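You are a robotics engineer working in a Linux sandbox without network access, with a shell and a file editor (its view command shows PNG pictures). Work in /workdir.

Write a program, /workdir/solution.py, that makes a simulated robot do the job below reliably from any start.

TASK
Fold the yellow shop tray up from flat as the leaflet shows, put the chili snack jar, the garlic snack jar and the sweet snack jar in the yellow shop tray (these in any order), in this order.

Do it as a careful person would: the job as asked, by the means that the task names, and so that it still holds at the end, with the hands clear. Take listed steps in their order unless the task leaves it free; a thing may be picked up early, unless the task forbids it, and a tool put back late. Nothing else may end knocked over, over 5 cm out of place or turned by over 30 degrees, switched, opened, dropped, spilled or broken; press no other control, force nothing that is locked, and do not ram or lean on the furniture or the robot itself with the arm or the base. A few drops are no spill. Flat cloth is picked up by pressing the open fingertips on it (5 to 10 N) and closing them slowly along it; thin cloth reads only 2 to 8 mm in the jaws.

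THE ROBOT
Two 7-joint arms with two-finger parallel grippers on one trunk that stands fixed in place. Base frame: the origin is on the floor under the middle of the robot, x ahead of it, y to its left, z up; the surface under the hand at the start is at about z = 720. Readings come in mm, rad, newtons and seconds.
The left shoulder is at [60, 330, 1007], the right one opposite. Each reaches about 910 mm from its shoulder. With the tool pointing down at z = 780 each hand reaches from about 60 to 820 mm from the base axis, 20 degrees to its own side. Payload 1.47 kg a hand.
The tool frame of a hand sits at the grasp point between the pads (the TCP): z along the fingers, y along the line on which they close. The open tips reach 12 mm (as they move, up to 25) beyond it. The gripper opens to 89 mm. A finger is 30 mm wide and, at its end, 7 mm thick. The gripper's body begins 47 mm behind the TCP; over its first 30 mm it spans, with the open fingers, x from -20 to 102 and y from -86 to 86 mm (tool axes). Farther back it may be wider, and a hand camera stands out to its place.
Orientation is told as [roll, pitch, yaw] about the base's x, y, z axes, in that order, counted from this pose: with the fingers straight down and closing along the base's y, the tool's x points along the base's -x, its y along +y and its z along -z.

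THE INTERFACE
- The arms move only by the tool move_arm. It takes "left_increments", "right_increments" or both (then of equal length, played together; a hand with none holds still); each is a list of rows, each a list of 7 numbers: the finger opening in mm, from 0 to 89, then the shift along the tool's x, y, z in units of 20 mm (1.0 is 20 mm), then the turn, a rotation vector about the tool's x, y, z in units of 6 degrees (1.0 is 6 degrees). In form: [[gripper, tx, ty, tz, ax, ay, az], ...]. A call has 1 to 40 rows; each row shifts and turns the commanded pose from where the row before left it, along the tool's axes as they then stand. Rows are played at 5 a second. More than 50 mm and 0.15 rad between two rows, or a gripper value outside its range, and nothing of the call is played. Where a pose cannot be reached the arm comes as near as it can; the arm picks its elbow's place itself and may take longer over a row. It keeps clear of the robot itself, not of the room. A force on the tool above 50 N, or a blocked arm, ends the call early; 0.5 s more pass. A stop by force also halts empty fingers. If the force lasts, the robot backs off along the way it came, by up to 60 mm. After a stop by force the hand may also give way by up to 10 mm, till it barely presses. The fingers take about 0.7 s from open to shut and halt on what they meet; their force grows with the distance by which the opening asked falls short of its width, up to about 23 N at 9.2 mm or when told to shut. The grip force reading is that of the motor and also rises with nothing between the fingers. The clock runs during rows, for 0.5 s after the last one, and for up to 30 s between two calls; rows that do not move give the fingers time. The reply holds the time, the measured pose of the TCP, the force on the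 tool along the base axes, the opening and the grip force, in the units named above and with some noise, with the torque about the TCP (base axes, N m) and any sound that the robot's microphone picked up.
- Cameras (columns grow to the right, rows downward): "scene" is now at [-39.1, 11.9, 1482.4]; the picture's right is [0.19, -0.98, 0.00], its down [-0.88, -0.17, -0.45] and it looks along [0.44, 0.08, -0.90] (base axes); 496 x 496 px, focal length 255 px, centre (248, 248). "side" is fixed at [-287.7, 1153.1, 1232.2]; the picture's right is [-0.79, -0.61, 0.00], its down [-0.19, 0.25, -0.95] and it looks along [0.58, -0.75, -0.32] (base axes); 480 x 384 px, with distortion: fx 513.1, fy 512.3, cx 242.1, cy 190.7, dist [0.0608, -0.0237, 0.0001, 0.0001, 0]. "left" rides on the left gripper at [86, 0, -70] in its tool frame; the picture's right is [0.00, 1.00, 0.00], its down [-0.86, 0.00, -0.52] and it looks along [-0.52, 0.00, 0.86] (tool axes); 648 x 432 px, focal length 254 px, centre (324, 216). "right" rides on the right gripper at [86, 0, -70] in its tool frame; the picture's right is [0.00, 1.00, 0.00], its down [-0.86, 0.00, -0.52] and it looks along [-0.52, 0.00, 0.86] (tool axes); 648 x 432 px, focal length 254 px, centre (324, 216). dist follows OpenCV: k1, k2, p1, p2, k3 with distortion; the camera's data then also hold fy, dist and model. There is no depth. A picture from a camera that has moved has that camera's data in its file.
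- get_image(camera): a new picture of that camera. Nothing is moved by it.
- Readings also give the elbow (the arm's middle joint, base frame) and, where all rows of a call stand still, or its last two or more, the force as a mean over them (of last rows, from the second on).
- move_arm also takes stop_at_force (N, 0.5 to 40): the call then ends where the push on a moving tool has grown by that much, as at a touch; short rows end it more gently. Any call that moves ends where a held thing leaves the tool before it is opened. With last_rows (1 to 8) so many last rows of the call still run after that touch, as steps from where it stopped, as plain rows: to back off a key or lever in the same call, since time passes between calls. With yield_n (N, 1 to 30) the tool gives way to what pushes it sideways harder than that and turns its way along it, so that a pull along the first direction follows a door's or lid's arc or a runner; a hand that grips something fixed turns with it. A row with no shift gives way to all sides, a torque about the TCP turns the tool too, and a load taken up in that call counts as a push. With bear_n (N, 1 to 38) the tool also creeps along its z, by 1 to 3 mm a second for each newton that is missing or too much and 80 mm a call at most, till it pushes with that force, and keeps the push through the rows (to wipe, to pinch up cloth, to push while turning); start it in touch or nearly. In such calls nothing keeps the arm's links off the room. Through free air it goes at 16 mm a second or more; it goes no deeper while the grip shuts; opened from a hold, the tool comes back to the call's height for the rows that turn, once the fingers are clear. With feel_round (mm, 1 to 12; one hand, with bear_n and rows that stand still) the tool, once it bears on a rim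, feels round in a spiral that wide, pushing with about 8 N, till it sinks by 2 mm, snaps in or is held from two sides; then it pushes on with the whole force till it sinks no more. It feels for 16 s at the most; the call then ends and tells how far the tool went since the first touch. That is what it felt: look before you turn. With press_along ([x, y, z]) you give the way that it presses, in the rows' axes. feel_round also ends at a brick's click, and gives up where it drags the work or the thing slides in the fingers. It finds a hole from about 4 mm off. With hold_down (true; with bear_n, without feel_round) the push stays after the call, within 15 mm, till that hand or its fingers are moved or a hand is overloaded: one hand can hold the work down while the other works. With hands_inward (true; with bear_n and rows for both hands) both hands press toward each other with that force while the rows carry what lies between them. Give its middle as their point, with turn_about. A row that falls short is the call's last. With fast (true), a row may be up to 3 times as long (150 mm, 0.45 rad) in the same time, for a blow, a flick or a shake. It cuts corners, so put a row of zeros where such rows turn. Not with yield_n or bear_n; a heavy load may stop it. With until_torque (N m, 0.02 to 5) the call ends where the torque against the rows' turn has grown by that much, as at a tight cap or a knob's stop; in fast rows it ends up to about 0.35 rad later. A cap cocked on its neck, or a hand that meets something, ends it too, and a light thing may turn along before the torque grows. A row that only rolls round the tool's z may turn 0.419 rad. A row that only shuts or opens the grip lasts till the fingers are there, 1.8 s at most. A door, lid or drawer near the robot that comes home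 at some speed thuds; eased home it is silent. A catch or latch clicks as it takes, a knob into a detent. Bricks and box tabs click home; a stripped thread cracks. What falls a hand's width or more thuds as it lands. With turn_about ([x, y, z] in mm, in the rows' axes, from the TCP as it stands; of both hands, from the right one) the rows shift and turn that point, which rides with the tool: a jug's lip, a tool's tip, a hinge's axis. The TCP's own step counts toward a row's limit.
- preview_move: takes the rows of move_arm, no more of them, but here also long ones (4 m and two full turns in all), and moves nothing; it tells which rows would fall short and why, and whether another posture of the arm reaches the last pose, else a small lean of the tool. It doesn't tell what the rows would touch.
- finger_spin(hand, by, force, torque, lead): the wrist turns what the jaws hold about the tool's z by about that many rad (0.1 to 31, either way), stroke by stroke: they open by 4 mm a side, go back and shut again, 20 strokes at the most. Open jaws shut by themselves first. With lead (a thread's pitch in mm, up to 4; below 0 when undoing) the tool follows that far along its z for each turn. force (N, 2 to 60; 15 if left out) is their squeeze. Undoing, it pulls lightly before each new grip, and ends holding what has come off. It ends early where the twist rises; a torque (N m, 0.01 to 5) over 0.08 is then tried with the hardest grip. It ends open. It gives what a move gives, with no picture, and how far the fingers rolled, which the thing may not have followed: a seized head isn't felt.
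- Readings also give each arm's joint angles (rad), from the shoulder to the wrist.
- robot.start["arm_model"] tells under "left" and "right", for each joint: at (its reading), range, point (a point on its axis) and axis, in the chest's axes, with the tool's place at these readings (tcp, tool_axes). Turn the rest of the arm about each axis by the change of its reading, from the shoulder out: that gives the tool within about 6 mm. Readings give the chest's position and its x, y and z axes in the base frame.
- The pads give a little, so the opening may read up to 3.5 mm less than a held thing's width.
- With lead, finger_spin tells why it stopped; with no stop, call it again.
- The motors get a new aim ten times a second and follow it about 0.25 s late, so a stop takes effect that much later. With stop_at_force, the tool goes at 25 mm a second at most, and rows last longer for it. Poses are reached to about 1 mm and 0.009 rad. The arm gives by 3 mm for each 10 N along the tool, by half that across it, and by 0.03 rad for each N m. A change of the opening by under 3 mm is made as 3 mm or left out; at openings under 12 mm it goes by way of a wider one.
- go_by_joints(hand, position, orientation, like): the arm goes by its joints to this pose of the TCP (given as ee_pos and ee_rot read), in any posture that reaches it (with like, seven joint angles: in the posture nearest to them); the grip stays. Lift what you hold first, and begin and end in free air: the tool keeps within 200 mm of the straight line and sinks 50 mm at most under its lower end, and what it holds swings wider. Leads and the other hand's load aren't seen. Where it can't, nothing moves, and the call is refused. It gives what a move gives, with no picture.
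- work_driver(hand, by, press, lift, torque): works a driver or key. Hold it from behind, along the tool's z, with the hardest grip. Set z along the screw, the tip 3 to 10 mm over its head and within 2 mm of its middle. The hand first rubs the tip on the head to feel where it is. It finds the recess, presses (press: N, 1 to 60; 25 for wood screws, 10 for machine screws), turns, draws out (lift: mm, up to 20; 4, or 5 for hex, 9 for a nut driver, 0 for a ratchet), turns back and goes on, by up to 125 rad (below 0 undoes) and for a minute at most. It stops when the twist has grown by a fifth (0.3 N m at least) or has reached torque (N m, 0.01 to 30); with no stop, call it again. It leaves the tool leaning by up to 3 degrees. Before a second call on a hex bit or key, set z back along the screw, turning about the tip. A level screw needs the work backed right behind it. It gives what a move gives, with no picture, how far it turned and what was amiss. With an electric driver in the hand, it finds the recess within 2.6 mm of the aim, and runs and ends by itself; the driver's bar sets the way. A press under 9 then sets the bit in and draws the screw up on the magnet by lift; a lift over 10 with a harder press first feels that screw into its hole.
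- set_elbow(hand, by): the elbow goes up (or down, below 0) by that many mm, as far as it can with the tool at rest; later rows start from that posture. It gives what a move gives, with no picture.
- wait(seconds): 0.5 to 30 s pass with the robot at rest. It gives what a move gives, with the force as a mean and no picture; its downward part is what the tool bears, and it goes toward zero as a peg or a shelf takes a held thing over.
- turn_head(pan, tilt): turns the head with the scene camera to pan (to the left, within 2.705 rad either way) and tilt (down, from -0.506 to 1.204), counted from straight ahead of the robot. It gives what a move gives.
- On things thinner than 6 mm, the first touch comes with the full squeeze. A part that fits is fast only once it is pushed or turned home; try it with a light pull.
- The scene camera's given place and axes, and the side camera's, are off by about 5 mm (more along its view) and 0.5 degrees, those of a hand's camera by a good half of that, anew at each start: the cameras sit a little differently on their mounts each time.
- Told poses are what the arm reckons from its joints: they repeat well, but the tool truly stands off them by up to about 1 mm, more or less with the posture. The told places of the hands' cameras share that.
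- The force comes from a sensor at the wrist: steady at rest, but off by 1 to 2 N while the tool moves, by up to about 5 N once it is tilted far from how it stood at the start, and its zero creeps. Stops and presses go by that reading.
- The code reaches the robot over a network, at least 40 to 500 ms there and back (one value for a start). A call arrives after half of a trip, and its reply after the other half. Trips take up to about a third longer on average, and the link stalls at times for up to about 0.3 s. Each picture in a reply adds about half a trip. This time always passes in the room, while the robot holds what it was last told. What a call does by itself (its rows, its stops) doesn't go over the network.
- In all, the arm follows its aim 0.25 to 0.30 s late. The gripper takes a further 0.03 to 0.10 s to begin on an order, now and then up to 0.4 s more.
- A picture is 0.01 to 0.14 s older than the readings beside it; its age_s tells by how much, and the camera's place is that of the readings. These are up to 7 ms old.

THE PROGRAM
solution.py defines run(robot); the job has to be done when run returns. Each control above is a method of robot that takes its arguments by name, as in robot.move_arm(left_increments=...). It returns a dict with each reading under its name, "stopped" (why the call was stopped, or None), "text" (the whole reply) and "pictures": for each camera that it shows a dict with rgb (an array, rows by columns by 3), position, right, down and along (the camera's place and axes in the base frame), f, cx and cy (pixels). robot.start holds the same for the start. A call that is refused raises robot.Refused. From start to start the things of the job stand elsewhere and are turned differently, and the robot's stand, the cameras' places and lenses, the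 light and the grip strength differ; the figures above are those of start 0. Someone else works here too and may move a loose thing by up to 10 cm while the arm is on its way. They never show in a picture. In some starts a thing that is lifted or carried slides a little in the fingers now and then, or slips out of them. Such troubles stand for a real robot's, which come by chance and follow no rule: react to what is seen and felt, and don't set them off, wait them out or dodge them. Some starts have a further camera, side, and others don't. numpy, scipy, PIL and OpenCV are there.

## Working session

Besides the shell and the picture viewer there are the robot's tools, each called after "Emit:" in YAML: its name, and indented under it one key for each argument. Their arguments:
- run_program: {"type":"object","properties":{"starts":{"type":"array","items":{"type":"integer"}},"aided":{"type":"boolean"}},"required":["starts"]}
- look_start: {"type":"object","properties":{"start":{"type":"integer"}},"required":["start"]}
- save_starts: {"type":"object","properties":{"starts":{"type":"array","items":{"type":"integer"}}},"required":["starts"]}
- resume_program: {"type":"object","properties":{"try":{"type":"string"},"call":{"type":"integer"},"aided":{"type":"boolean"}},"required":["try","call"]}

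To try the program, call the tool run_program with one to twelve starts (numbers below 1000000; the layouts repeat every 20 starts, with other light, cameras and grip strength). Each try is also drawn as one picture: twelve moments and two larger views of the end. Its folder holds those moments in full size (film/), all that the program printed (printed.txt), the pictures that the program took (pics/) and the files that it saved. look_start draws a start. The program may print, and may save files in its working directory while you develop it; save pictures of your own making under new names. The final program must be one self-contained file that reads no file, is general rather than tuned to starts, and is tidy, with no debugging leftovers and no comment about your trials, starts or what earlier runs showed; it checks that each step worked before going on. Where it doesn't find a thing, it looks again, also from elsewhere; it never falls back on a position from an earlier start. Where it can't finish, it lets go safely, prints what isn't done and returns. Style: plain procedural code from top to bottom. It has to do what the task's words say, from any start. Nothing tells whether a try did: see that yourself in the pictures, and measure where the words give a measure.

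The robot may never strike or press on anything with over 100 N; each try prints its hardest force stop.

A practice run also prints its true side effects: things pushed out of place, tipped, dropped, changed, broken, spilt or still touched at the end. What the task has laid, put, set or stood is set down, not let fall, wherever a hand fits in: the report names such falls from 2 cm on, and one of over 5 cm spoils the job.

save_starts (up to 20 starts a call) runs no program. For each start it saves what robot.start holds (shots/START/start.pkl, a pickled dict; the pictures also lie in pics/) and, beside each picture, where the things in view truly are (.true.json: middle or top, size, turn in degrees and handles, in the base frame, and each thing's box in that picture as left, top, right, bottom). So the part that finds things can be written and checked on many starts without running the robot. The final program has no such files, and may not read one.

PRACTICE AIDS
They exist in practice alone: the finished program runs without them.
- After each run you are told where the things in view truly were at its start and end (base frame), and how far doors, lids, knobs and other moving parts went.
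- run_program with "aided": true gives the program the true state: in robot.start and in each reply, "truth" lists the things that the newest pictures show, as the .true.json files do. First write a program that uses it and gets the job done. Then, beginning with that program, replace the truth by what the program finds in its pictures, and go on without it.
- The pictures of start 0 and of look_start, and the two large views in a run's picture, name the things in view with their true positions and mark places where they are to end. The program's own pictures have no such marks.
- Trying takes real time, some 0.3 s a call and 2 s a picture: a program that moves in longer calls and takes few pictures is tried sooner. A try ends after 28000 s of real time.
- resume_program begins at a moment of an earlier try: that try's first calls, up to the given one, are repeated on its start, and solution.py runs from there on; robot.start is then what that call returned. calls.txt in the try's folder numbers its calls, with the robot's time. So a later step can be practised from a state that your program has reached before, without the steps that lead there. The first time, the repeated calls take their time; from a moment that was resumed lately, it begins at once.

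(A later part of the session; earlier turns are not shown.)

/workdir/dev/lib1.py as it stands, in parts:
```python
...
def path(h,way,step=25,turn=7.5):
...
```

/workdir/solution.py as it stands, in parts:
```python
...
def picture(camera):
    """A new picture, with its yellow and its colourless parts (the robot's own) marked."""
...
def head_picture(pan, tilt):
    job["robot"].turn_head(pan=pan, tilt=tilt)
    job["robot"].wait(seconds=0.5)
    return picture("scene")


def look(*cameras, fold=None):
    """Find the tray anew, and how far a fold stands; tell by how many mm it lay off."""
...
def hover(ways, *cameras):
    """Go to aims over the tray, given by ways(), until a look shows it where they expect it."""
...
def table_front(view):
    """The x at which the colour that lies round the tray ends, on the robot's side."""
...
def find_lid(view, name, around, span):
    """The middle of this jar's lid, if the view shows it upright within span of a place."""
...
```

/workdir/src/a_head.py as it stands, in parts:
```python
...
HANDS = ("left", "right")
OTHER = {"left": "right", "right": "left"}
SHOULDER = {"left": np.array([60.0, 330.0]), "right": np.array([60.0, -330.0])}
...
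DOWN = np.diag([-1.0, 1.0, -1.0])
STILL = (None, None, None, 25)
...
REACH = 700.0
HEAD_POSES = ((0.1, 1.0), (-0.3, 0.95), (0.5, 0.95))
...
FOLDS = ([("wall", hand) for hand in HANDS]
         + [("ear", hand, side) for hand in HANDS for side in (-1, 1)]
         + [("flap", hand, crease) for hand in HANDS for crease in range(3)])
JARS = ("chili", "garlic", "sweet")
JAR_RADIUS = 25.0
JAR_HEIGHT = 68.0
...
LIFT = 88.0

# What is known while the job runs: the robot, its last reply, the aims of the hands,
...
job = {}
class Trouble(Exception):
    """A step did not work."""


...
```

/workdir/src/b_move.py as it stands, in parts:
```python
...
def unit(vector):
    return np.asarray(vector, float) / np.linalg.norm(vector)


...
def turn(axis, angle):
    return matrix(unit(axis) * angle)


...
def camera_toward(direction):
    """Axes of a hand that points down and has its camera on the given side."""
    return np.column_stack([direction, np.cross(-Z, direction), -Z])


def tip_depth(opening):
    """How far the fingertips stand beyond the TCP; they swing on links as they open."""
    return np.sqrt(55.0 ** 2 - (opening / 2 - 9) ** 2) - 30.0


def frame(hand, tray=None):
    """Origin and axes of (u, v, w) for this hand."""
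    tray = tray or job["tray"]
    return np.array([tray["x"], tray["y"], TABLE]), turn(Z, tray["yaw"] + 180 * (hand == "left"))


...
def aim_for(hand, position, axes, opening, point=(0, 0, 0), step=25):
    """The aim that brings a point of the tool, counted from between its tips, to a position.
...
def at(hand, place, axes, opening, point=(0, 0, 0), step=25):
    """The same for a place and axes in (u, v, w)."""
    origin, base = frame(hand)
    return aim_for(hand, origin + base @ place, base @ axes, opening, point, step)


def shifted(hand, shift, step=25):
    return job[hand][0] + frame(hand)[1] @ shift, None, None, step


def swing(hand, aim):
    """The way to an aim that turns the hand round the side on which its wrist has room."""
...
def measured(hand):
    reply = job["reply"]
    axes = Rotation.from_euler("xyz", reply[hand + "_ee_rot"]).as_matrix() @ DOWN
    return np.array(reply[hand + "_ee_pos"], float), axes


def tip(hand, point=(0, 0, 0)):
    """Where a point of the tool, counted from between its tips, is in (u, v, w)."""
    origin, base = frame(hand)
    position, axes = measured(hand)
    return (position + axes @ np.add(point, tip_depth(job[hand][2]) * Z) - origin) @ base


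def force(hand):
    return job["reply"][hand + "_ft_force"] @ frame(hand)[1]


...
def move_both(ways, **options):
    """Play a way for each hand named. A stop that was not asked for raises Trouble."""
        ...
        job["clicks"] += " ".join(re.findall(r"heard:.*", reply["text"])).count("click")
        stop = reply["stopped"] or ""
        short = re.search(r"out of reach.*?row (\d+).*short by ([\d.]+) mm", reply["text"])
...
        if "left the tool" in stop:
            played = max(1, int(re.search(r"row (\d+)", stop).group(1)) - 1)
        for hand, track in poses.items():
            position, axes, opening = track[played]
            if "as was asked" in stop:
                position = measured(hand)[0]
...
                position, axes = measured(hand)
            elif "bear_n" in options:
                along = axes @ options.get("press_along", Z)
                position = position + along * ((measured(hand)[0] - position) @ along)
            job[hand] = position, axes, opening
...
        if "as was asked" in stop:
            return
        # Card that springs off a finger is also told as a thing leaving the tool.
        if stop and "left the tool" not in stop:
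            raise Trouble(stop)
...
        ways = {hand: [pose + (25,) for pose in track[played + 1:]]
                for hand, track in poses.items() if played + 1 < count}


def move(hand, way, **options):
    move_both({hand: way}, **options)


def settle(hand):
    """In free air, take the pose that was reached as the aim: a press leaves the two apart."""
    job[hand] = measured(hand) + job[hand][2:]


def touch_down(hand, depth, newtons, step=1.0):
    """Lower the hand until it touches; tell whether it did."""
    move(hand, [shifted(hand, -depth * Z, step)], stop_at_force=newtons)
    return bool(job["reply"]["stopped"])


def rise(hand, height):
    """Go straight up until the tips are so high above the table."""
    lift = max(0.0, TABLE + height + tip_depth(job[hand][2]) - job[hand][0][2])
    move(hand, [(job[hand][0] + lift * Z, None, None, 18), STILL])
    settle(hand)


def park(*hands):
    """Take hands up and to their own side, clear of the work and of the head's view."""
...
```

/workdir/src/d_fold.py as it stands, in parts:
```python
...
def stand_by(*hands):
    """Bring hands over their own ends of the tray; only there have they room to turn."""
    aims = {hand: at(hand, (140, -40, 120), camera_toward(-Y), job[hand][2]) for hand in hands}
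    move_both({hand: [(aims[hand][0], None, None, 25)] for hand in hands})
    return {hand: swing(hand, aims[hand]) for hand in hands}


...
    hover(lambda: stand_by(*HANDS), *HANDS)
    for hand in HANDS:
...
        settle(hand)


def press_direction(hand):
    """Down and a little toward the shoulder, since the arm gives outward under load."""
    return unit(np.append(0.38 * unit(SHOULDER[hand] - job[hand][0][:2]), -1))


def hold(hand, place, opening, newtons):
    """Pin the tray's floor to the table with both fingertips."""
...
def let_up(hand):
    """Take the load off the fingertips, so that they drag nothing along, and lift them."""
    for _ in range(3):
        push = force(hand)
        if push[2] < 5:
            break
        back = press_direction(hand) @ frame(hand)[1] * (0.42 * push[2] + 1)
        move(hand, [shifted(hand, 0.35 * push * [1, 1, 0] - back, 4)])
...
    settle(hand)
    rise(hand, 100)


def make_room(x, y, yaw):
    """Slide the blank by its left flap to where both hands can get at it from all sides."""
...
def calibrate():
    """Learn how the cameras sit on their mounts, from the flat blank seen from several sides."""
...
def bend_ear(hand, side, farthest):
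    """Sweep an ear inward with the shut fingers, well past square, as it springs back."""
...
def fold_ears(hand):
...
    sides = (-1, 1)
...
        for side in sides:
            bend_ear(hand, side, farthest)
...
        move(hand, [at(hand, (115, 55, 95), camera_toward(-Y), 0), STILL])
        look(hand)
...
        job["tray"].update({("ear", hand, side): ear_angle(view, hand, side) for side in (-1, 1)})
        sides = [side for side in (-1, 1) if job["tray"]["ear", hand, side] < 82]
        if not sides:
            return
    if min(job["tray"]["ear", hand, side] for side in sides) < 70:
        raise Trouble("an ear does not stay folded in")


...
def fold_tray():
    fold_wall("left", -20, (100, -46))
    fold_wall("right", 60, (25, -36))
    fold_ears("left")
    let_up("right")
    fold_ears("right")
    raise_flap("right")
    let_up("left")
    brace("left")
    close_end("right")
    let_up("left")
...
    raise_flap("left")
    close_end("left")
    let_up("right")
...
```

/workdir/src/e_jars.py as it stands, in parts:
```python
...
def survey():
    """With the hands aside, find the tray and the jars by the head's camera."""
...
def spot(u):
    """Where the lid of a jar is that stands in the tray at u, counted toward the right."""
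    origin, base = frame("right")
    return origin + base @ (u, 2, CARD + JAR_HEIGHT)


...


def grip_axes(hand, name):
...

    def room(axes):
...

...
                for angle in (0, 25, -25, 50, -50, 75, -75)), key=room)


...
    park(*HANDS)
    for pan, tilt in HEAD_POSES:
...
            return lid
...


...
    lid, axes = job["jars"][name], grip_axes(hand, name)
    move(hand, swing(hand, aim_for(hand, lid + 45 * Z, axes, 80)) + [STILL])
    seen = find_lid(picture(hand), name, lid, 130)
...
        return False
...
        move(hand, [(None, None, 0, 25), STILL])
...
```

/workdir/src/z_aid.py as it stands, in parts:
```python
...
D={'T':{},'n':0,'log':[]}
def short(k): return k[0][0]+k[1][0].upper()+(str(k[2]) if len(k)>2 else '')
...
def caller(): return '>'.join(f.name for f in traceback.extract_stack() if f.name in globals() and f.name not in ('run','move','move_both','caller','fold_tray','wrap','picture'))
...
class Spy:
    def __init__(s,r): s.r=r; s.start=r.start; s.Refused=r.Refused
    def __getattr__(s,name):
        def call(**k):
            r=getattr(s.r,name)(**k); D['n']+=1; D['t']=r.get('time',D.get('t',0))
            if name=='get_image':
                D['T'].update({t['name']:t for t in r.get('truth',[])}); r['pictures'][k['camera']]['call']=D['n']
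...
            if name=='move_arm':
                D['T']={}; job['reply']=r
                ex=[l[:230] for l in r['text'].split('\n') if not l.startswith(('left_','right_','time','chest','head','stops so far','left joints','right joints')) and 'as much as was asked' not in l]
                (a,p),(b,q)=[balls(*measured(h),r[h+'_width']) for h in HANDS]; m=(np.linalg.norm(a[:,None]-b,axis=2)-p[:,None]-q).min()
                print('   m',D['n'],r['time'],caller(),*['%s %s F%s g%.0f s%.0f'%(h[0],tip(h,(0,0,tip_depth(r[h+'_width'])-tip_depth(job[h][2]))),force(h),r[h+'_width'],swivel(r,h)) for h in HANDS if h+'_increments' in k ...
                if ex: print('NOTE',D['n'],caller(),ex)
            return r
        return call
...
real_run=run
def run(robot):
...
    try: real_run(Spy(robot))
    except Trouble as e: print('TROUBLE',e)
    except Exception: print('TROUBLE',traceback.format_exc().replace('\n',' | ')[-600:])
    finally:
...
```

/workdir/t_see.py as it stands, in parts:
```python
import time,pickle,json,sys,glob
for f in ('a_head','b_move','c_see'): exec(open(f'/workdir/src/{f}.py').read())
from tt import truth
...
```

```bash
cd /workdir && python3 - <<'E'
import re
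def sub(f,a,b,n=1):
    s=open(f).read(); assert s.count(a)>=1,(f,a); assert n==0 or s.count(a)==n,(f,a,s.count(a)); open(f,'w').write(s.replace(a,b))
sub('src/a_head.py','''DOWN = np.diag''','''ELBOW_OUT = {"left": [1.6, -0.6, -1.6, 2.3, -0.75, 1.0, 0.5],
             "right": [0.2, 0.5, 0.8, 1.9, -0.45, 0.95, -2.0]}
DOWN = np.diag''')
sub('src/b_move.py','''        played = min(40, count - 1)
        if "left the tool" in stop:''','''        short = re.search(r"out of reach.*?row (\\d+).*short by ([\\d.]+) mm", reply["text"])
        played = int(short.group(1)) if short else min(40, count - 1)
        if "left the tool" in stop:''')
sub('src/b_move.py','''            elif stop:
''','''            elif stop or short:
''')
sub('src/b_move.py','''            raise Trouble(stop)
''','''            raise Trouble(stop)
        if short and float(short.group(2)) > 12:
            raise Trouble("a place is " + short.group(0))
''')
sub('src/d_fold.py','''def press_direction(hand):''','''def take_stations():
    """Look at the tray from both ends, and put the elbows out so that the forearms can pass."""
    hover(lambda: stand_by(*HANDS), *HANDS)
    for hand in HANDS:
        position, orientation = (list(job["reply"][hand + key]) for key in ("_ee_pos", "_ee_rot"))
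        job["reply"] = job["robot"].go_by_joints(hand=hand, position=position,
                                                 orientation=orientation, like=ELBOW_OUT[hand])
        settle(hand)


def press_direction(hand):''')
sub('src/d_fold.py','''        hover(lambda: stand_by(*HANDS), *HANDS)
        hover(lambda: {hand: [at(hand, (*place, 110)''','''        take_stations()
        hover(lambda: {hand: [at(hand, (*place, 110)''')
sub('src/d_fold.py','''    move(hand, [shifted(hand, 5 * Z, 3)])
''','''    move(hand, [shifted(hand, 9 * Z, 3), STILL])
    settle(hand)
''')
sub('src/d_fold.py','''    hold(OTHER[hand], (70, -20), 30, 30)
    sides = (-1, 1)
    for farthest in (164, 170, 176):
        for side in sides:
            bend_ear(hand, side, farthest)
        move(hand, [at(hand, (115, 55, 95), camera_toward(-Y), 0), STILL])
        view = picture(hand)
''','''    hold(OTHER[hand], (70, -20), 30, 22)
    sides = (-1, 1)
    for farthest in (164, 166, 170):
        for side in sides:
            bend_ear(hand, side, farthest)
            job["tray"]["ear", hand, side] = 90
        move(hand, [at(hand, (115, 55, 95), camera_toward(-Y), 0), STILL])
        look(hand)
        view = job["views"][0]
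''')
sub('src/d_fold.py','hold("right", (55, -20), 30, 30)','hold("right", (55, -20), 30, 24)')
sub('src/d_fold.py','''    let_up("right")
    hover(lambda: stand_by(*HANDS), *HANDS)
''','''    let_up("right")
    take_stations()
''')
s=open('src/e_jars.py').read()
s=s[:s.index('def grip_axes')]+'''def reach(hand, point):
    return np.linalg.norm(point[:2] - SHOULDER[hand])


def grip_axes(hand, name):
    """Axes for taking a jar, with the fingers clear of the other jars and level with each other."""
    lid = job["jars"][name]
    if reach(hand, lid) > REACH + 10:
        return camera_toward(unit(np.append(lid[:2] - SHOULDER[hand], 0)))

    def room(axes):
        fingers = lid + np.outer((-45, 45), axes[:, 1])
        return min(85, *(np.linalg.norm(fingers - job["jars"][other], axis=1).min()
                         for other in JARS if other != name))

    return max((frame(hand)[1] @ turn(Z, angle) @ camera_toward(-X)
                for angle in (0, 25, -25, 50, -50, 75, -75)), key=room)


def search_jar(name):
    """With the hands aside, look for a jar by the head's camera."""
    park(*HANDS)
    for pan, tilt in HEAD_POSES:
        lid = find_lid(head_picture(pan, tilt), name, np.array([480, 0]), 400)
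        if lid is not None:
            return lid
    raise Trouble(f"the {name} jar is not to be seen standing")


def take_jar(hand, name):
    """Grip a jar by its sides, if a close look shows it where it was thought to be."""
    lid, axes = job["jars"][name], grip_axes(hand, name)
    move(hand, swing(hand, aim_for(hand, lid + 45 * Z, axes, 80)) + [STILL])
    seen = find_lid(picture(hand), name, lid, 130)
    job["jars"][name] = search_jar(name) if seen is None else seen
    if seen is None or np.linalg.norm(seen - lid) > 8:
        return False
    move(hand, [aim_for(hand, seen + 14 * Z, axes, 80, step=15)])
    move(hand, [aim_for(hand, seen - GRIP_DEPTH * Z, axes, 80, step=5), STILL], stop_at_force=6)
    if not job["reply"]["stopped"]:
        move(hand, [(None, None, 0, 25), STILL])
        if abs(job["reply"][hand + "_width"] - 2 * JAR_RADIUS) < 6:
            return True
    release(hand)
    return False


def release(hand):
    job["carrier"] = None
    move(hand, [(None, None, max(66, job[hand][2]), 25), STILL])
    rise(hand, 120)


def stand_jar(hand, u):
    """Carry the jar that is held over the tray, set it down at u and let go."""
    grip = job[hand][1]
    point = (tip_depth(80) - tip_depth(0)) * Z

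    def over_spot():
        wanted = frame(hand)[1] @ camera_toward(-X)[:, 1]
        twist = np.arctan2(np.cross(grip[:, 1], wanted)[2], grip[:, 1] @ wanted)
        axes = turn(Z, np.degrees(twist)) @ grip
        return {hand: swing(hand, aim_for(hand, spot(u) + (LIFT - GRIP_DEPTH) * Z, axes, 0, point, 18))}

    job["carrier"] = hand
    move(hand, [shifted(hand, LIFT * Z, 10)])
    hover(over_spot, hand)
    move_both(over_spot())
    if not touch_down(hand, LIFT - 14, 4, 5):
        touch_down(hand, 24, 3, 1.5)
    release(hand)


def place_jar(name, u):
    for _ in range(12):
        hand = "right" if max(reach("right", spot(u)), reach("right", job["jars"][name])) < REACH else "left"
        if reach("right", spot(u)) < REACH and reach("left", job["jars"][name]) > reach("right", job["jars"][name]):
            hand = "right"
        park(OTHER[hand])
        if not take_jar(hand, name):
            continue
        try:
            stand_jar(hand, u)
            job["jars"][name] = spot(u)
        except Slip:
            job["jars"][name] = np.append(measured(hand)[0][:2], spot(u)[2])
            release(hand)
            continue
        lid = find_lid(picture(hand), name, spot(u), 40)
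        if lid is not None and np.linalg.norm(lid - spot(u)) < 8:
            return
    raise Trouble(f"the {name} jar could not be stood in the tray")


def run(robot):
    job.update(robot=robot, reply=robot.start, clicks=0, carrier=None,
               errors={camera: np.zeros(6) for camera in (*HANDS, "scene")},
               tray=dict(dict.fromkeys(FOLDS, 0.0), x=450.0, y=0.0, yaw=-90.0))
    for hand in HANDS:
        job[hand] = measured(hand) + (89,)
    view = survey()
    make_room(max(table_front(view) + 143, 370), np.mean([lid[1] for lid in job["jars"].values()]) + 345, -88)
    calibrate()
    fold_tray()
    fill_tray()


def fill_tray():
    names = sorted(JARS, key=lambda name: reach("left", job["jars"][name]))
    for name, u in zip(names, (-59, 0, 59)):
        place_jar(name, u)
    park(*HANDS)
    view = head_picture(*HEAD_POSES[0])
    for name, u in zip(names, (-59, 0, 59)):
        find_lid(view, name, spot(u), 40)


'''
open('src/e_jars.py','w').write(s)
sub('src/a_head.py','JAR_HEIGHT = 68.0\n','JAR_HEIGHT = 68.0\nGRIP_DEPTH = 30.0\nLIFT = 88.0\n')
sub('src/a_head.py','''    """A step did not work."""
''','''    """A step did not work."""


class Slip(Trouble):
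    """A jar has left the fingers."""
''')
sub('src/b_move.py','''        if "as was asked" in stop:
            return
''','''        if job["carrier"] and reply[job["carrier"] + "_width"] < 1.5 * JAR_RADIUS:
            raise Slip("a jar slipped out of the fingers")
        if "as was asked" in stop:
            return
''')
sub('src/b_move.py','''        if job["carrier"] and reply[job["carrier"] + "_width"] < JAR_RADIUS:
            raise Trouble("the jar is not in the fingers")
''','')
sub('src/z_aid.py',"if name=='move_arm':","if name=='go_by_joints': print('   j',D['n'],r['time'],k['hand'],np.round(r[k['hand']+'_joint angles'],2).tolist(),'sw %.0f'%swivel(r,k['hand']),r['stopped'])\n            if name=='move_arm':")
sub('src/z_aid.py',"'%s %s F%s g%.0f'%(h[0],tip(h),force(h),r[h+'_width'])","'%s %s F%s g%.0f s%.0f'%(h[0],tip(h,(0,0,tip_depth(r[h+'_width'])-tip_depth(job[h][2]))),force(h),r[h+'_width'],swivel(r,h))")
sub('src/z_aid.py',"class Spy:","""def swivel(r,h):
    s=np.append(SHOULDER[h],1007); w=np.array(r[h+'_ee_pos'])+[0,0,247]; w[:2]-=76*unit(w[:2]-s[:2]); d=unit(w-s); l=unit(np.cross(Z,d)); e=np.array(r[h+'_elbow'])-s
    return np.degrees(np.arctan2(e@l,e@np.cross(d,l)))*(1 if h=='left' else -1)
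class Spy:""")
E
cat > ed.py <<'E'
def sub(f,a,b,n=1):
    f='/workdir/src/'+f; s=open(f).read(); assert s.count(a)>=1,(f,a); assert n==0 or s.count(a)==n,(f,a,s.count(a)); open(f,'w').write(s.replace(a,b))
E
python3 - <<'E'
import sys; sys.path.insert(0,'/workdir')
from ed import sub
sub('z_aid.py',"""    try: real_run(Spy(robot))
    except Trouble as e: print('TROUBLE',e)
    finally: pickle.dump(D['log'],open('log.pkl','wb'))
    print('END',D['t'],job['clicks'])""","""    out=sys.stdout; sys.stdout=open('trace.txt','w')
    try: real_run(Spy(robot))
    except Trouble as e: print('TROUBLE',e)
    except Exception: print('TROUBLE',traceback.format_exc().replace('\\n',' | ')[-600:])
    finally:
        pickle.dump(D['log'],open('log.pkl','wb')); print('END',D['n'],D['t'],job['clicks']); sys.stdout.close(); sys.stdout=out
    print(''.join(l for l in open('trace.txt') if l.startswith(('TROUBLE','END','Not','Done'))))""")
E
cd /workdir && cat src/[a-e]_*.py src/z_aid.py > solution.py && python3 -c "import solution"
```

```text
(no output)
```

Emit:
run_program:
  starts: [2,15,11]
  aided: true

```text
start 2: the program ran to its end; ended at 563 s after 296 calls; force stops 0; side effects: jar garlic was dropped, not set down; garlic snack jar was let fall 8 cm into its place; picture: runs/040_start2/film.png
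truly, at the start (base frame, mm): yellow shop tray middle [579.0, 276.0, 721.0], turned -82.0 degrees; chili snack jar middle [660.0, -43.0, 758.0], turned -86.0 degrees; yellow shop tray inside top [583.0, 277.0, 723.0], turned -82.0 degrees; garlic snack jar middle [573.0, -50.0, 758.0], turned -86.0 degrees; sweet snack jar middle [485.0, -56.0, 758.0], turned -86.0 degrees; jar board middle [573.0, -50.0, 726.0], turned -86.0 degrees; yellow shop tray right inner wall middle [606.0, 84.0, 721.0], turned to -0.0 degrees (shut 90.0, open 0.0); yellow shop tray right front ear middle [516.0, 137.0, 721.0], turned to 0.0 degrees (shut 90.0, open 0.0); yellow shop tray right wall top middle [602.0, 113.0, 721.0], turned to -0.0 degrees (shut 90.0, open 0.0); yellow shop tray front wall middle [497.0, 265.0, 721.0], turned to -0.0 degrees (shut 90.0, open 0.0); yellow shop tray right outer wall middle [598.0, 143.0, 721.0], turned to 0.0 degrees (shut 90.0, open 0.0); dish cloth middle [481.0, -351.0, 723.0], its own corners [[544.0, -407.0, 721.0], [545.0, -400.0, 723.0], [542.0, -400.0, 724.0], [539.0, -405.0, 725.0]], 27% lying open; yellow shop tray left front ear middle [480.0, 393.0, 721.0], turned to -0.0 degrees (shut 90.0, open 0.0); food container middle [660.0, -340.0, 746.0], turned 94.0 degrees; yellow shop tray right back ear middle [678.0, 159.0, 721.0], turned to -0.0 degrees (shut 90.0, open 0.0); yellow shop tray left outer wall middle [560.0, 410.0, 721.0], turned to 0.0 degrees (shut 90.0, open 0.0)
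truly, at the end (base frame, mm): yellow shop tray middle [507.0, 283.0, 721.0], turned -85.0 degrees; chili snack jar middle [660.0, -43.0, 758.0], turned -86.0 degrees; yellow shop tray inside top [511.0, 283.0, 723.0], turned -85.0 degrees; garlic snack jar middle [513.0, 237.0, 748.0], turned -173.0 degrees; sweet snack jar middle [500.0, 329.0, 757.0], turned -164.0 degrees; yellow shop tray left wall top middle [498.0, 388.0, 775.0], turned to 80.8 degrees (shut 90.0, open 0.0); yellow shop tray left front ear middle [466.0, 385.0, 747.0], turned to 89.5 degrees (shut 90.0, open 0.0); yellow shop tray front wall middle [450.0, 278.0, 748.0], turned to 89.3 degrees (shut 90.0, open 0.0); yellow shop tray left inner wall middle [499.0, 384.0, 750.0], turned to 98.4 degrees (shut 90.0, open 0.0); yellow shop tray left outer wall middle [498.0, 391.0, 748.0], turned to 89.5 degrees (shut 90.0, open 0.0); dish cloth middle [481.0, -351.0, 723.0], its own corners [[544.0, -407.0, 721.0], [545.0, -400.0, 723.0], [542.0, -400.0, 724.0], [539.0, -405.0, 725.0]], 27% lying open; yellow shop tray left back ear middle [530.0, 390.0, 747.0], turned to 89.5 degrees (shut 90.0, open 0.0); yellow shop tray back wall middle [563.0, 287.0, 748.0], turned to 89.3 degrees (shut 90.0, open 0.0); yellow shop tray right wall top middle [515.0, 178.0, 775.0], turned to 81.2 degrees (shut 90.0, open 0.0); yellow shop tray right front ear middle [483.0, 175.0, 747.0], turned to 89.5 degrees (shut 90.0, open 0.0); yellow shop tray right inner wall middle [515.0, 182.0, 750.0], turned to 97.9 degrees (shut 90.0, open 0.0)
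truly, parts that move: yellow shop tray right inner wall turns from 90 (shut) to 0 (open) degrees: -0 at the start, -0 to 101.5 on the way, 97.9 at the end; yellow shop tray right front ear turns from 90 (shut) to 0 (open) degrees: 0 at the start, -2.9 to 164.8 on the way, 89.5 at the end; yellow shop tray right wall top turns from 90 (shut) to 0 (open) degrees: -0 at the start, -0 to 98.4 on the way, 81.2 at the end; yellow shop tray front wall turns from 90 (shut) to 0 (open) degrees: -0 at the start, -0 to 135.9 on the way, 89.3 at the end; yellow shop tray right outer wall turns from 90 (shut) to 0 (open) degrees: 0 at the start, 0 to 90.5 on the way, 89.5 at the end; yellow shop tray left front ear turns from 90 (shut) to 0 (open) degrees: -0 at the start, -2.9 to 164.1 on the way, 89.5 at the end; yellow shop tray right back ear turns from 90 (shut) to 0 (open) degrees: -0 at the start, -3.5 to 160.6 on the way, 89.5 at the end; yellow shop tray left outer wall turns from 90 (shut) to 0 (open) degrees: 0 at the start, 0 to 90.5 on the way, 89.5 at the end
TROUBLE the garlic jar is not to be seen standing
END 296 562.4 4

start 15: the program ran to its end; ended at 710 s after 377 calls; force stops 0; side effects: none; picture: runs/040_start15/film.png
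truly, at the start (base frame, mm): yellow shop tray middle [453.0, 70.0, 721.0], turned -109.0 degrees; chili snack jar middle [559.0, -248.0, 758.0], turned -84.0 degrees; yellow shop tray inside top [456.0, 69.0, 723.0], turned -109.0 degrees; garlic snack jar middle [472.0, -257.0, 758.0], turned -84.0 degrees; sweet snack jar middle [384.0, -265.0, 758.0], turned -84.0 degrees; jar board middle [472.0, -257.0, 726.0], turned -84.0 degrees; yellow shop tray front wall middle [374.0, 98.0, 721.0], turned to -0.0 degrees (shut 90.0, open 0.0); yellow shop tray back wall middle [531.0, 42.0, 721.0], turned to -0.0 degrees (shut 90.0, open 0.0); yellow shop tray left outer wall middle [498.0, 197.0, 721.0], turned to 0.0 degrees (shut 90.0, open 0.0); yellow shop tray left front ear middle [419.0, 220.0, 721.0], turned to -0.0 degrees (shut 90.0, open 0.0); yellow shop tray left back ear middle [573.0, 165.0, 721.0], turned to 0.0 degrees (shut 90.0, open 0.0); yellow shop tray right outer wall middle [407.0, -57.0, 721.0], turned to 0.0 degrees (shut 90.0, open 0.0); yellow shop tray right inner wall middle [388.0, -113.0, 721.0], turned to -0.0 degrees (shut 90.0, open 0.0); yellow shop tray left wall top middle [508.0, 226.0, 721.0], turned to -0.0 degrees (shut 90.0, open 0.0); yellow shop tray right front ear middle [332.0, -25.0, 721.0], turned to 0.0 degrees (shut 90.0, open 0.0); yellow shop tray right back ear middle [486.0, -79.0, 721.0], turned to -0.0 degrees (shut 90.0, open 0.0)
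truly, at the end (base frame, mm): yellow shop tray middle [414.0, 101.0, 721.0], turned -85.0 degrees; chili snack jar middle [420.0, 49.0, 757.0], turned -83.0 degrees; yellow shop tray inside top [418.0, 102.0, 723.0], turned -85.0 degrees; garlic snack jar middle [415.0, 99.0, 757.0], turned -7.0 degrees; sweet snack jar middle [412.0, 160.0, 757.0], turned -9.0 degrees; yellow shop tray left wall top middle [405.0, 206.0, 775.0], turned to 83.0 degrees (shut 90.0, open 0.0); yellow shop tray left outer wall middle [405.0, 209.0, 748.0], turned to 89.5 degrees (shut 90.0, open 0.0); yellow shop tray left front ear middle [373.0, 203.0, 747.0], turned to 89.5 degrees (shut 90.0, open 0.0); yellow shop tray left inner wall middle [405.0, 202.0, 749.0], turned to 96.2 degrees (shut 90.0, open 0.0); yellow shop tray left back ear middle [437.0, 209.0, 747.0], turned to 89.5 degrees (shut 90.0, open 0.0); jar board middle [472.0, -257.0, 726.0], turned -84.0 degrees; dish cloth middle [381.0, -551.0, 723.0], its own corners [[444.0, -607.0, 721.0], [445.0, -600.0, 723.0], [442.0, -600.0, 724.0], [439.0, -605.0, 725.0]], 27% lying open; yellow shop tray front wall middle [358.0, 96.0, 748.0], turned to 89.3 degrees (shut 90.0, open 0.0); food container middle [560.0, -540.0, 746.0], turned 94.0 degrees; yellow shop tray back wall middle [471.0, 106.0, 748.0], turned to 89.4 degrees (shut 90.0, open 0.0); pastry brush middle [595.0, 590.0, 726.0], turned -94.0 degrees
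truly, parts that move: yellow shop tray front wall turns from 90 (shut) to 0 (open) degrees: -0 at the start, -0 to 134.6 on the way, 89.3 at the end; yellow shop tray back wall turns from 90 (shut) to 0 (open) degrees: -0 at the start, -0 to 136.3 on the way, 89.4 at the end; yellow shop tray left outer wall turns from 90 (shut) to 0 (open) degrees: 0 at the start, 0 to 90.5 on the way, 89.5 at the end; yellow shop tray left front ear turns from 90 (shut) to 0 (open) degrees: -0 at the start, -0.7 to 161.6 on the way, 89.5 at the end; yellow shop tray left back ear turns from 90 (shut) to 0 (open) degrees: 0 at the start, -3.5 to 164.3 on the way, 89.5 at the end; yellow shop tray right outer wall turns from 90 (shut) to 0 (open) degrees: 0 at the start, -0.1 to 90.5 on the way, 89.5 at the end; yellow shop tray right inner wall turns from 90 (shut) to 0 (open) degrees: -0 at the start, -0 to 100.2 on the way, 96.5 at the end; yellow shop tray left wall top turns from 90 (shut) to 0 (open) degrees: -0 at the start, -0.1 to 99.2 on the way, 83 at the end
TROUBLE the chili jar could not be stood in the tray
END 377 709.7 4

start 11: the program ran to its end; ended at 366 s after 178 calls; force stops 0; side effects: none; picture: runs/040_start11/film.png
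truly, at the start (base frame, mm): yellow shop tray middle [340.0, 194.0, 721.0], turned -66.0 degrees; chili snack jar middle [459.0, -94.0, 758.0], turned -75.0 degrees; yellow shop tray inside top [344.0, 196.0, 723.0], turned -66.0 degrees; garlic snack jar middle [374.0, -116.0, 758.0], turned -75.0 degrees; sweet snack jar middle [289.0, -139.0, 758.0], turned -75.0 degrees; yellow shop tray back wall middle [416.0, 228.0, 721.0], turned to -0.0 degrees (shut 90.0, open 0.0); yellow shop tray right back ear middle [468.0, 109.0, 721.0], turned to -0.0 degrees (shut 90.0, open 0.0); yellow shop tray left back ear middle [362.0, 346.0, 721.0], turned to 0.0 degrees (shut 90.0, open 0.0); jar board middle [374.0, -116.0, 726.0], turned -75.0 degrees; shop tray leaflet middle [656.0, 19.0, 853.0], turned -90.0 degrees; yellow shop tray right outer wall middle [395.0, 71.0, 721.0], turned to 0.0 degrees (shut 90.0, open 0.0); wide bowl middle [712.0, 323.0, 761.0], turned 90.0 degrees; yellow shop tray left outer wall middle [285.0, 317.0, 721.0], turned to 0.0 degrees (shut 90.0, open 0.0); yellow shop tray right wall top middle [407.0, 44.0, 721.0], turned to -0.0 degrees (shut 90.0, open 0.0); yellow shop tray right inner wall middle [419.0, 17.0, 721.0], turned to -0.0 degrees (shut 90.0, open 0.0); pastry wrapper middle [712.0, 314.0, 730.0], its own corners [[741.0, 304.0, 732.0], [725.0, 340.0, 728.0], [686.0, 327.0, 726.0], [703.0, 284.0, 730.0]], 100% lying open
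truly, at the end (base frame, mm): yellow shop tray middle [352.0, 379.0, 721.0], turned -86.0 degrees; chili snack jar middle [459.0, -94.0, 758.0], turned -75.0 degrees; yellow shop tray inside top [356.0, 379.0, 723.0], turned -86.0 degrees; garlic snack jar middle [374.0, -116.0, 758.0], turned -75.0 degrees; sweet snack jar middle [289.0, -139.0, 758.0], turned -75.0 degrees; yellow shop tray right back ear middle [395.0, 278.0, 750.0], turned to 92.1 degrees (shut 90.0, open 0.0); yellow shop tray right front ear middle [323.0, 273.0, 750.0], turned to 90.9 degrees (shut 90.0, open 0.0); yellow shop tray back wall middle [413.0, 383.0, 748.0], turned to 80.9 degrees (shut 90.0, open 0.0); yellow shop tray front wall middle [292.0, 375.0, 748.0], turned to 81.3 degrees (shut 90.0, open 0.0); yellow shop tray right inner wall middle [365.0, 193.0, 757.0], turned to -1.6 degrees (shut 90.0, open 0.0); yellow shop tray right outer wall middle [361.0, 247.0, 733.0], turned to 25.5 degrees (shut 90.0, open 0.0); yellow shop tray right wall top middle [363.0, 220.0, 746.0], turned to -1.5 degrees (shut 90.0, open 0.0); yellow shop tray left front ear middle [309.0, 481.0, 750.0], turned to 91.9 degrees (shut 90.0, open 0.0); yellow shop tray left back ear middle [381.0, 488.0, 750.0], turned to 85.6 degrees (shut 90.0, open 0.0); yellow shop tray left outer wall middle [343.0, 514.0, 722.0], turned to 0.1 degrees (shut 90.0, open 0.0); yellow shop tray left wall top middle [341.0, 544.0, 722.0], turned to 0.1 degrees (shut 90.0, open 0.0)
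truly, parts that move: yellow shop tray back wall turns from 90 (shut) to 0 (open) degrees: -0 at the start, -0 to 136.1 on the way, 80.9 at the end; yellow shop tray right back ear turns from 90 (shut) to 0 (open) degrees: -0 at the start, -3.2 to 163.7 on the way, 92.1 at the end; yellow shop tray left back ear turns from 90 (shut) to 0 (open) degrees: 0 at the start, -3.2 to 162.1 on the way, 85.6 at the end; yellow shop tray right outer wall turns from 90 (shut) to 0 (open) degrees: 0 at the start, -0.1 to 62.6 on the way, 25.5 at the end; yellow shop tray left outer wall turns from 90 (shut) to 0 (open) degrees: 0 at the start, 0 to 0.3 on the way, 0.1 at the end; yellow shop tray right wall top turns from 90 (shut) to 0 (open) degrees: -0 at the start, -1.8 to 9 on the way, -1.5 at the end; yellow shop tray right inner wall turns from 90 (shut) to 0 (open) degrees: -0 at the start, -1.6 to 8.2 on the way, -1.6 at the end; yellow shop tray left wall top turns from 90 (shut) to 0 (open) degrees: -0 at the start, -0.1 to 0.1 on the way, 0.1 at the end
TROUBLE the tabs of an end wall do not click in
END 178 366.4 0
```

```bash
cd /workdir; ls runs/040_start2; grep -v "^   m" runs/040_start11/trace.txt | cut -c1-230; sed -n '/STEP.*brace/,$p' runs/040_start11/trace.txt | cut -c1-200
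```

```text
calls.txt
film
film.png
log.pkl
pics
printed.txt
solution.py
trace.txt
FIT 4 survey>search_tray>after_fit s 0.92 [339.3 193.2 -65.6] err [-0.7 -0.8  0.5] 
LID 4 scene chili 3.8 [458.5 -93.8 791. ] [459.0, -94.0, 758.0]
LID 4 scene garlic 4.9 [ 372.  -118.2  791. ] [374.0, -116.0, 758.0]
LID 4 scene sweet 3.4 [ 286.5 -140.   791. ] [289.0, -139.0, 758.0]
FIT 6 make_room>hover>look>after_fit l 0.87 [339.9 194.1 -65.9] err [-0.1  0.1  0.2] 
FIT 13 make_room>hover>look>after_fit l 0.90 [351.5 218.2 -82.8] err [-0.3  0.   0. ] 
FIT 15 make_room>hover>look>after_fit l 0.90 [351.3 218.2 -82.8] err [-0.5 -0.   0. ] 
FIT 22 make_room>hover>look>after_fit l 0.88 [359.4 224.9 -86.3] err [-0.2 -0.3  0.2] 
FIT 29 make_room>hover>look>after_fit l 0.90 [364.6 227.5 -87.8] err [-0.2 -0.1  0. ] 
FIT 41 calibrate>after_fit lrlrlrs 0.93 [364.9 227.9 -87.9] err [ 0.   0.3 -0.1] 
CAL {'left': array([-0.6,  1.3, -0.1,  0.3,  0. ,  0.1]), 'right': array([ 0.1,  1.6, -3. ,  0.2,  0. , -0. ]), 'scene': array([-2.1,  1.5,  5.2,  0.2,  0.1,  0.3])}
STEP 41 70.3 fold_wall ('left', -20, (100, -46))
FIT 45 fold_wall>hold>take_stations>hover>look>after_fit lr 0.85 [364.9 227.8 -88. ] err [-0.   0.2 -0.1] 
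   j 46 77.3 left [1.23, -0.92, -1.3, 2.58, -0.99, 1.16, 0.67] sw 52 None
   j 47 79.5 right [0.08, 0.4, 0.97, 2.09, -0.44, 0.87, -1.87] sw 21 None
FIT 49 fold_wall>hold>hover>look>after_fit l 0.73 [365.2 227.8 -87.9] err [ 0.4  0.2 -0.1] 
FIT 52 fold_wall>hold>look>after_fit l 0.79 [365.1 228.  -87.9] err [ 0.5 -0.  -0.3] 
FIT 69 fold_wall>look>after_fit lr 0.81 [362.2 227.2 -87.2] err [-0.2 -0.8 -0.1] wL 81/81
STEP 69 130.1 fold_wall ('right', 60, (25, -36))
FIT 73 fold_wall>hold>take_stations>hover>look>after_fit lr 0.83 [362.2 227.5 -87.2] err [-0.2 -0.5 -0.2] wL 81/81
   j 74 134.6 left [1.19, -0.88, -1.24, 2.58, -0.92, 1.16, 0.64] sw 49 None
   j 75 135.4 right [0.09, 0.4, 0.97, 2.08, -0.43, 0.88, -1.89] sw 21 None
FIT 77 fold_wall>hold>hover>look>after_fit r 0.93 [362.2 227.4 -87.2] err [-0.2 -0.6 -0.2] wL 81/81
FIT 80 fold_wall>hold>look>after_fit r 0.93 [362.3 227.5 -87.2] err [-0.1 -0.5 -0.1] wL 81/81
FIT 96 fold_wall>look>after_fit lr 0.87 [364.  227.  -86.3] err [ 0.1  0.  -0.5] wL 81/81 wR 81
STEP 96 186.1 fold_ears ('left',)
FIT 100 fold_ears>hold>take_stations>hover>look>after_fit lr 0.84 [363.8 226.9 -86.3] err [-0.1 -0.1 -0.5] wL 81/81 wR 81
   j 101 190.8 left [1.23, -0.96, -1.29, 2.59, -1.01, 1.19, 0.72] sw 54 None
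   j 102 191.7 right [0.15, 0.34, 0.89, 2.08, -0.34, 0.88, -1.98] sw 16 None
FIT 104 fold_ears>hold>hover>look>after_fit l 0.72 [363.2 227.5 -86.3] err [-0.8  0.5 -0.5] wL 76/81 wR 82/81
FIT 107 fold_ears>hold>look>after_fit l 0.80 [363.3 227.4 -86.3] err [-0.7  0.4 -0.5] wL 72/81 wR 82/81
FIT 114 fold_ears>look>after_fit l 0.82 [363.7 226.5 -86.3] err [-0.1 -0.5 -0.3] wL 72/77 wR 79/78 eL-1 90/90 eL1 92/92
EAR 114 left -1 90 [90.4]
EAR 114 left 1 92 [92.3]
NOTE 115 let_up ['stopped in row 3 (right hand): the held thing left the tool; the commanded pose is now the measured one']
STEP 118 231.1 fold_ears ('right',)
FIT 122 fold_ears>hold>take_stations>hover>look>after_fit lr 0.83 [363.8 226.8 -86.3] err [ 0.1 -0.2 -0.2] wL 73/77 wR 78 eL-1 93/90 eL1 92/92
   j 123 236.1 left [1.16, -0.86, -1.23, 2.59, -0.91, 1.13, 0.65] sw 48 None
   j 124 236.9 right [0.14, 0.33, 0.9, 2.08, -0.33, 0.88, -1.98] sw 16 None
FIT 126 fold_ears>hold>hover>look>after_fit r 0.92 [364.2 226.5 -86.2] err [ 0.6 -0.5 -0.2] wL 77/77 wR 73/78 eL-1 91/90 eL1 92/92
FIT 129 fold_ears>hold>look>after_fit r 0.90 [364.  226.6 -86.2] err [ 0.4 -0.4 -0.2] wL 77/77 wR 73/78 eL-1 91/84 eL1 92/92
FIT 136 fold_ears>look>after_fit r 0.80 [363.6 226.7 -86.1] err [-0.2 -0.3 -0.1] wL 77/78 wR 73/78 eL-1 91/84 eL1 92/92 eR-1 92/91 eR1 93/92
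EAR 136 right -1 90 [91.3]
EAR 136 right 1 92 [92.5]
STEP 136 271.1 raise_flap ('right',)
FIT 146 raise_flap>look>after_fit r 0.74 [362.2 226.6 -85.9] err [-1.6 -0.4  0.3] wL 75/78 wR 74/78 eL-1 91/84 eL1 92/92 eR-1 92/91 eR1 92 fR0 30/29
NOTE 147 let_up ['stopped in row 3 (left hand): the held thing left the tool; the commanded pose is now the measured one']
STEP 150 304.8 brace ('left',)
FIT 155 brace>hover>look>after_fit lr 0.79 [363.6 227.  -86.3] err [-0.   0.  -0.3] wL 78/78 wR 79/78 eL-1 89/84 eL1 93/92 eR-1 95/91 eR1 94 fR0 30/29
STEP 156 315.7 close_end ('right',)
TROUBLE the tabs of an end wall do not click in
END 178 366.4 0
STEP 150 304.8 brace ('left',)
   m 151 306.3 brace>stand_by l [140.5 -39.8 119.8] F[-0.4  0.5 -0.3] g30 s47 
   m 152 307.6 brace l [140.3 -39.8 119.7] F[-0.4  0.5 -0.3] g30 s47 
   m 153 310.9 brace>hover l [105.4   0.4  99.5] F[-0.2  0.3 -0.3] g89 s27 
FIT 155 brace>hover>look>after_fit lr 0.79 [363.6 227.  -86.3] err [-0.   0.  -0.3] wL 78/78 wR 79/78 eL-1 89/84 eL1 93/92 eR-1 95/91 eR1 94 fR0 30/29
   m 156 315.7 brace l [105.2  -0.4  52. ] F[0.1 0.8 3.4] g71 s20 
STEP 156 315.7 close_end ('right',)
   m 157 325.2 close_end>roll_flap r [101.2  -0.7  64.7] F[-0.5  0.3 -0.1] g54 s21 
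   m 158 328.8 close_end>roll_flap r [92.6  0.  14.4] F[-0.6  0.   0.1] g40 s23 
   m 159 330.5 close_end>roll_flap r [98.8 -0.   7.9] F[-0.8 -0.1  0. ] g23 s23 
   m 160 332.4 close_end>roll_flap r [102.9  -0.4   8.1] F[-0.6  0.  -0.3] g15 s23 
   m 161 335.0 close_end>lock_flap r [105.2   0.1   9.6] F[-0.9  0.1  0.1] g30 s23 
   m 162 336.6 close_end>lock_flap>rise r [105.1   0.1  75.6] F[-0.8  0.4 -0.5] g30 s21 
   m 163 338.3 close_end>lock_flap r [101.5  -0.1  60.4] F[-0.6  0.2 -0.1] g0 s22 
   m 164 340.6 close_end>lock_flap>touch_down r [101.1  -0.6  48.4] F[-0.5  0.1 -0.2] g0 s22 
   m 165 341.8 close_end>lock_flap>rise r [100.8  -0.7  75. ] F[-1.  -0.1 -0.7] g0 s22 
   m 166 342.9 close_end>lock_flap r [101.8   0.4  74.7] F[-0.9  0.1 -0.5] g36 s21 
   m 167 346.6 close_end>lock_flap r [105.3   0.1   7.6] F[-0.6 -0.1  0. ] g30 s23 
   m 168 348.2 close_end>lock_flap>rise r [105.8   0.3  74.2] F[-1.   0.1 -0.7] g30 s21 
   m 169 349.9 close_end>lock_flap r [101.7   0.1  60.7] F[-0.6  0.   0. ] g0 s22 
   m 170 352.1 close_end>lock_flap>touch_down r [101.9   0.2  49.2] F[-0.3  0.1 -0.3] g0 s22 
   m 171 353.4 close_end>lock_flap>rise r [101.7  -0.1  75.3] F[-0.5 -0.1 -0.3] g0 s22 
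   m 172 354.8 close_end>lock_flap r [101.7  -0.2  75.2] F[-0.6 -0.2 -0.5] g36 s22 
   m 173 358.5 close_end>lock_flap r [105.2  -0.1   7.2] F[-0.5 -0.2 -0.1] g30 s24 
   m 174 360.2 close_end>lock_flap>rise r [104.9   0.2  74.9] F[-0.9  0.2 -0.3] g30 s21 
   m 175 361.8 close_end>lock_flap r [99.5 -0.5 61. ] F[-1.   0.6 -0.2] g0 s22 
   m 176 364.1 close_end>lock_flap>touch_down r [99.6  0.3 48.7] F[-0.4 -0.4 -0.2] g0 s23 
   m 177 365.4 close_end>lock_flap>rise r [99.3 -0.2 74.7] F[-0.4  0.3 -0.2] g0 s22 
   m 178 366.4 close_end>lock_flap r [102.6  -0.3  74.5] F[-0.9 -0.   0. ] g36 s22 
TROUBLE the tabs of an end wall do not click in
END 178 366.4 0
```

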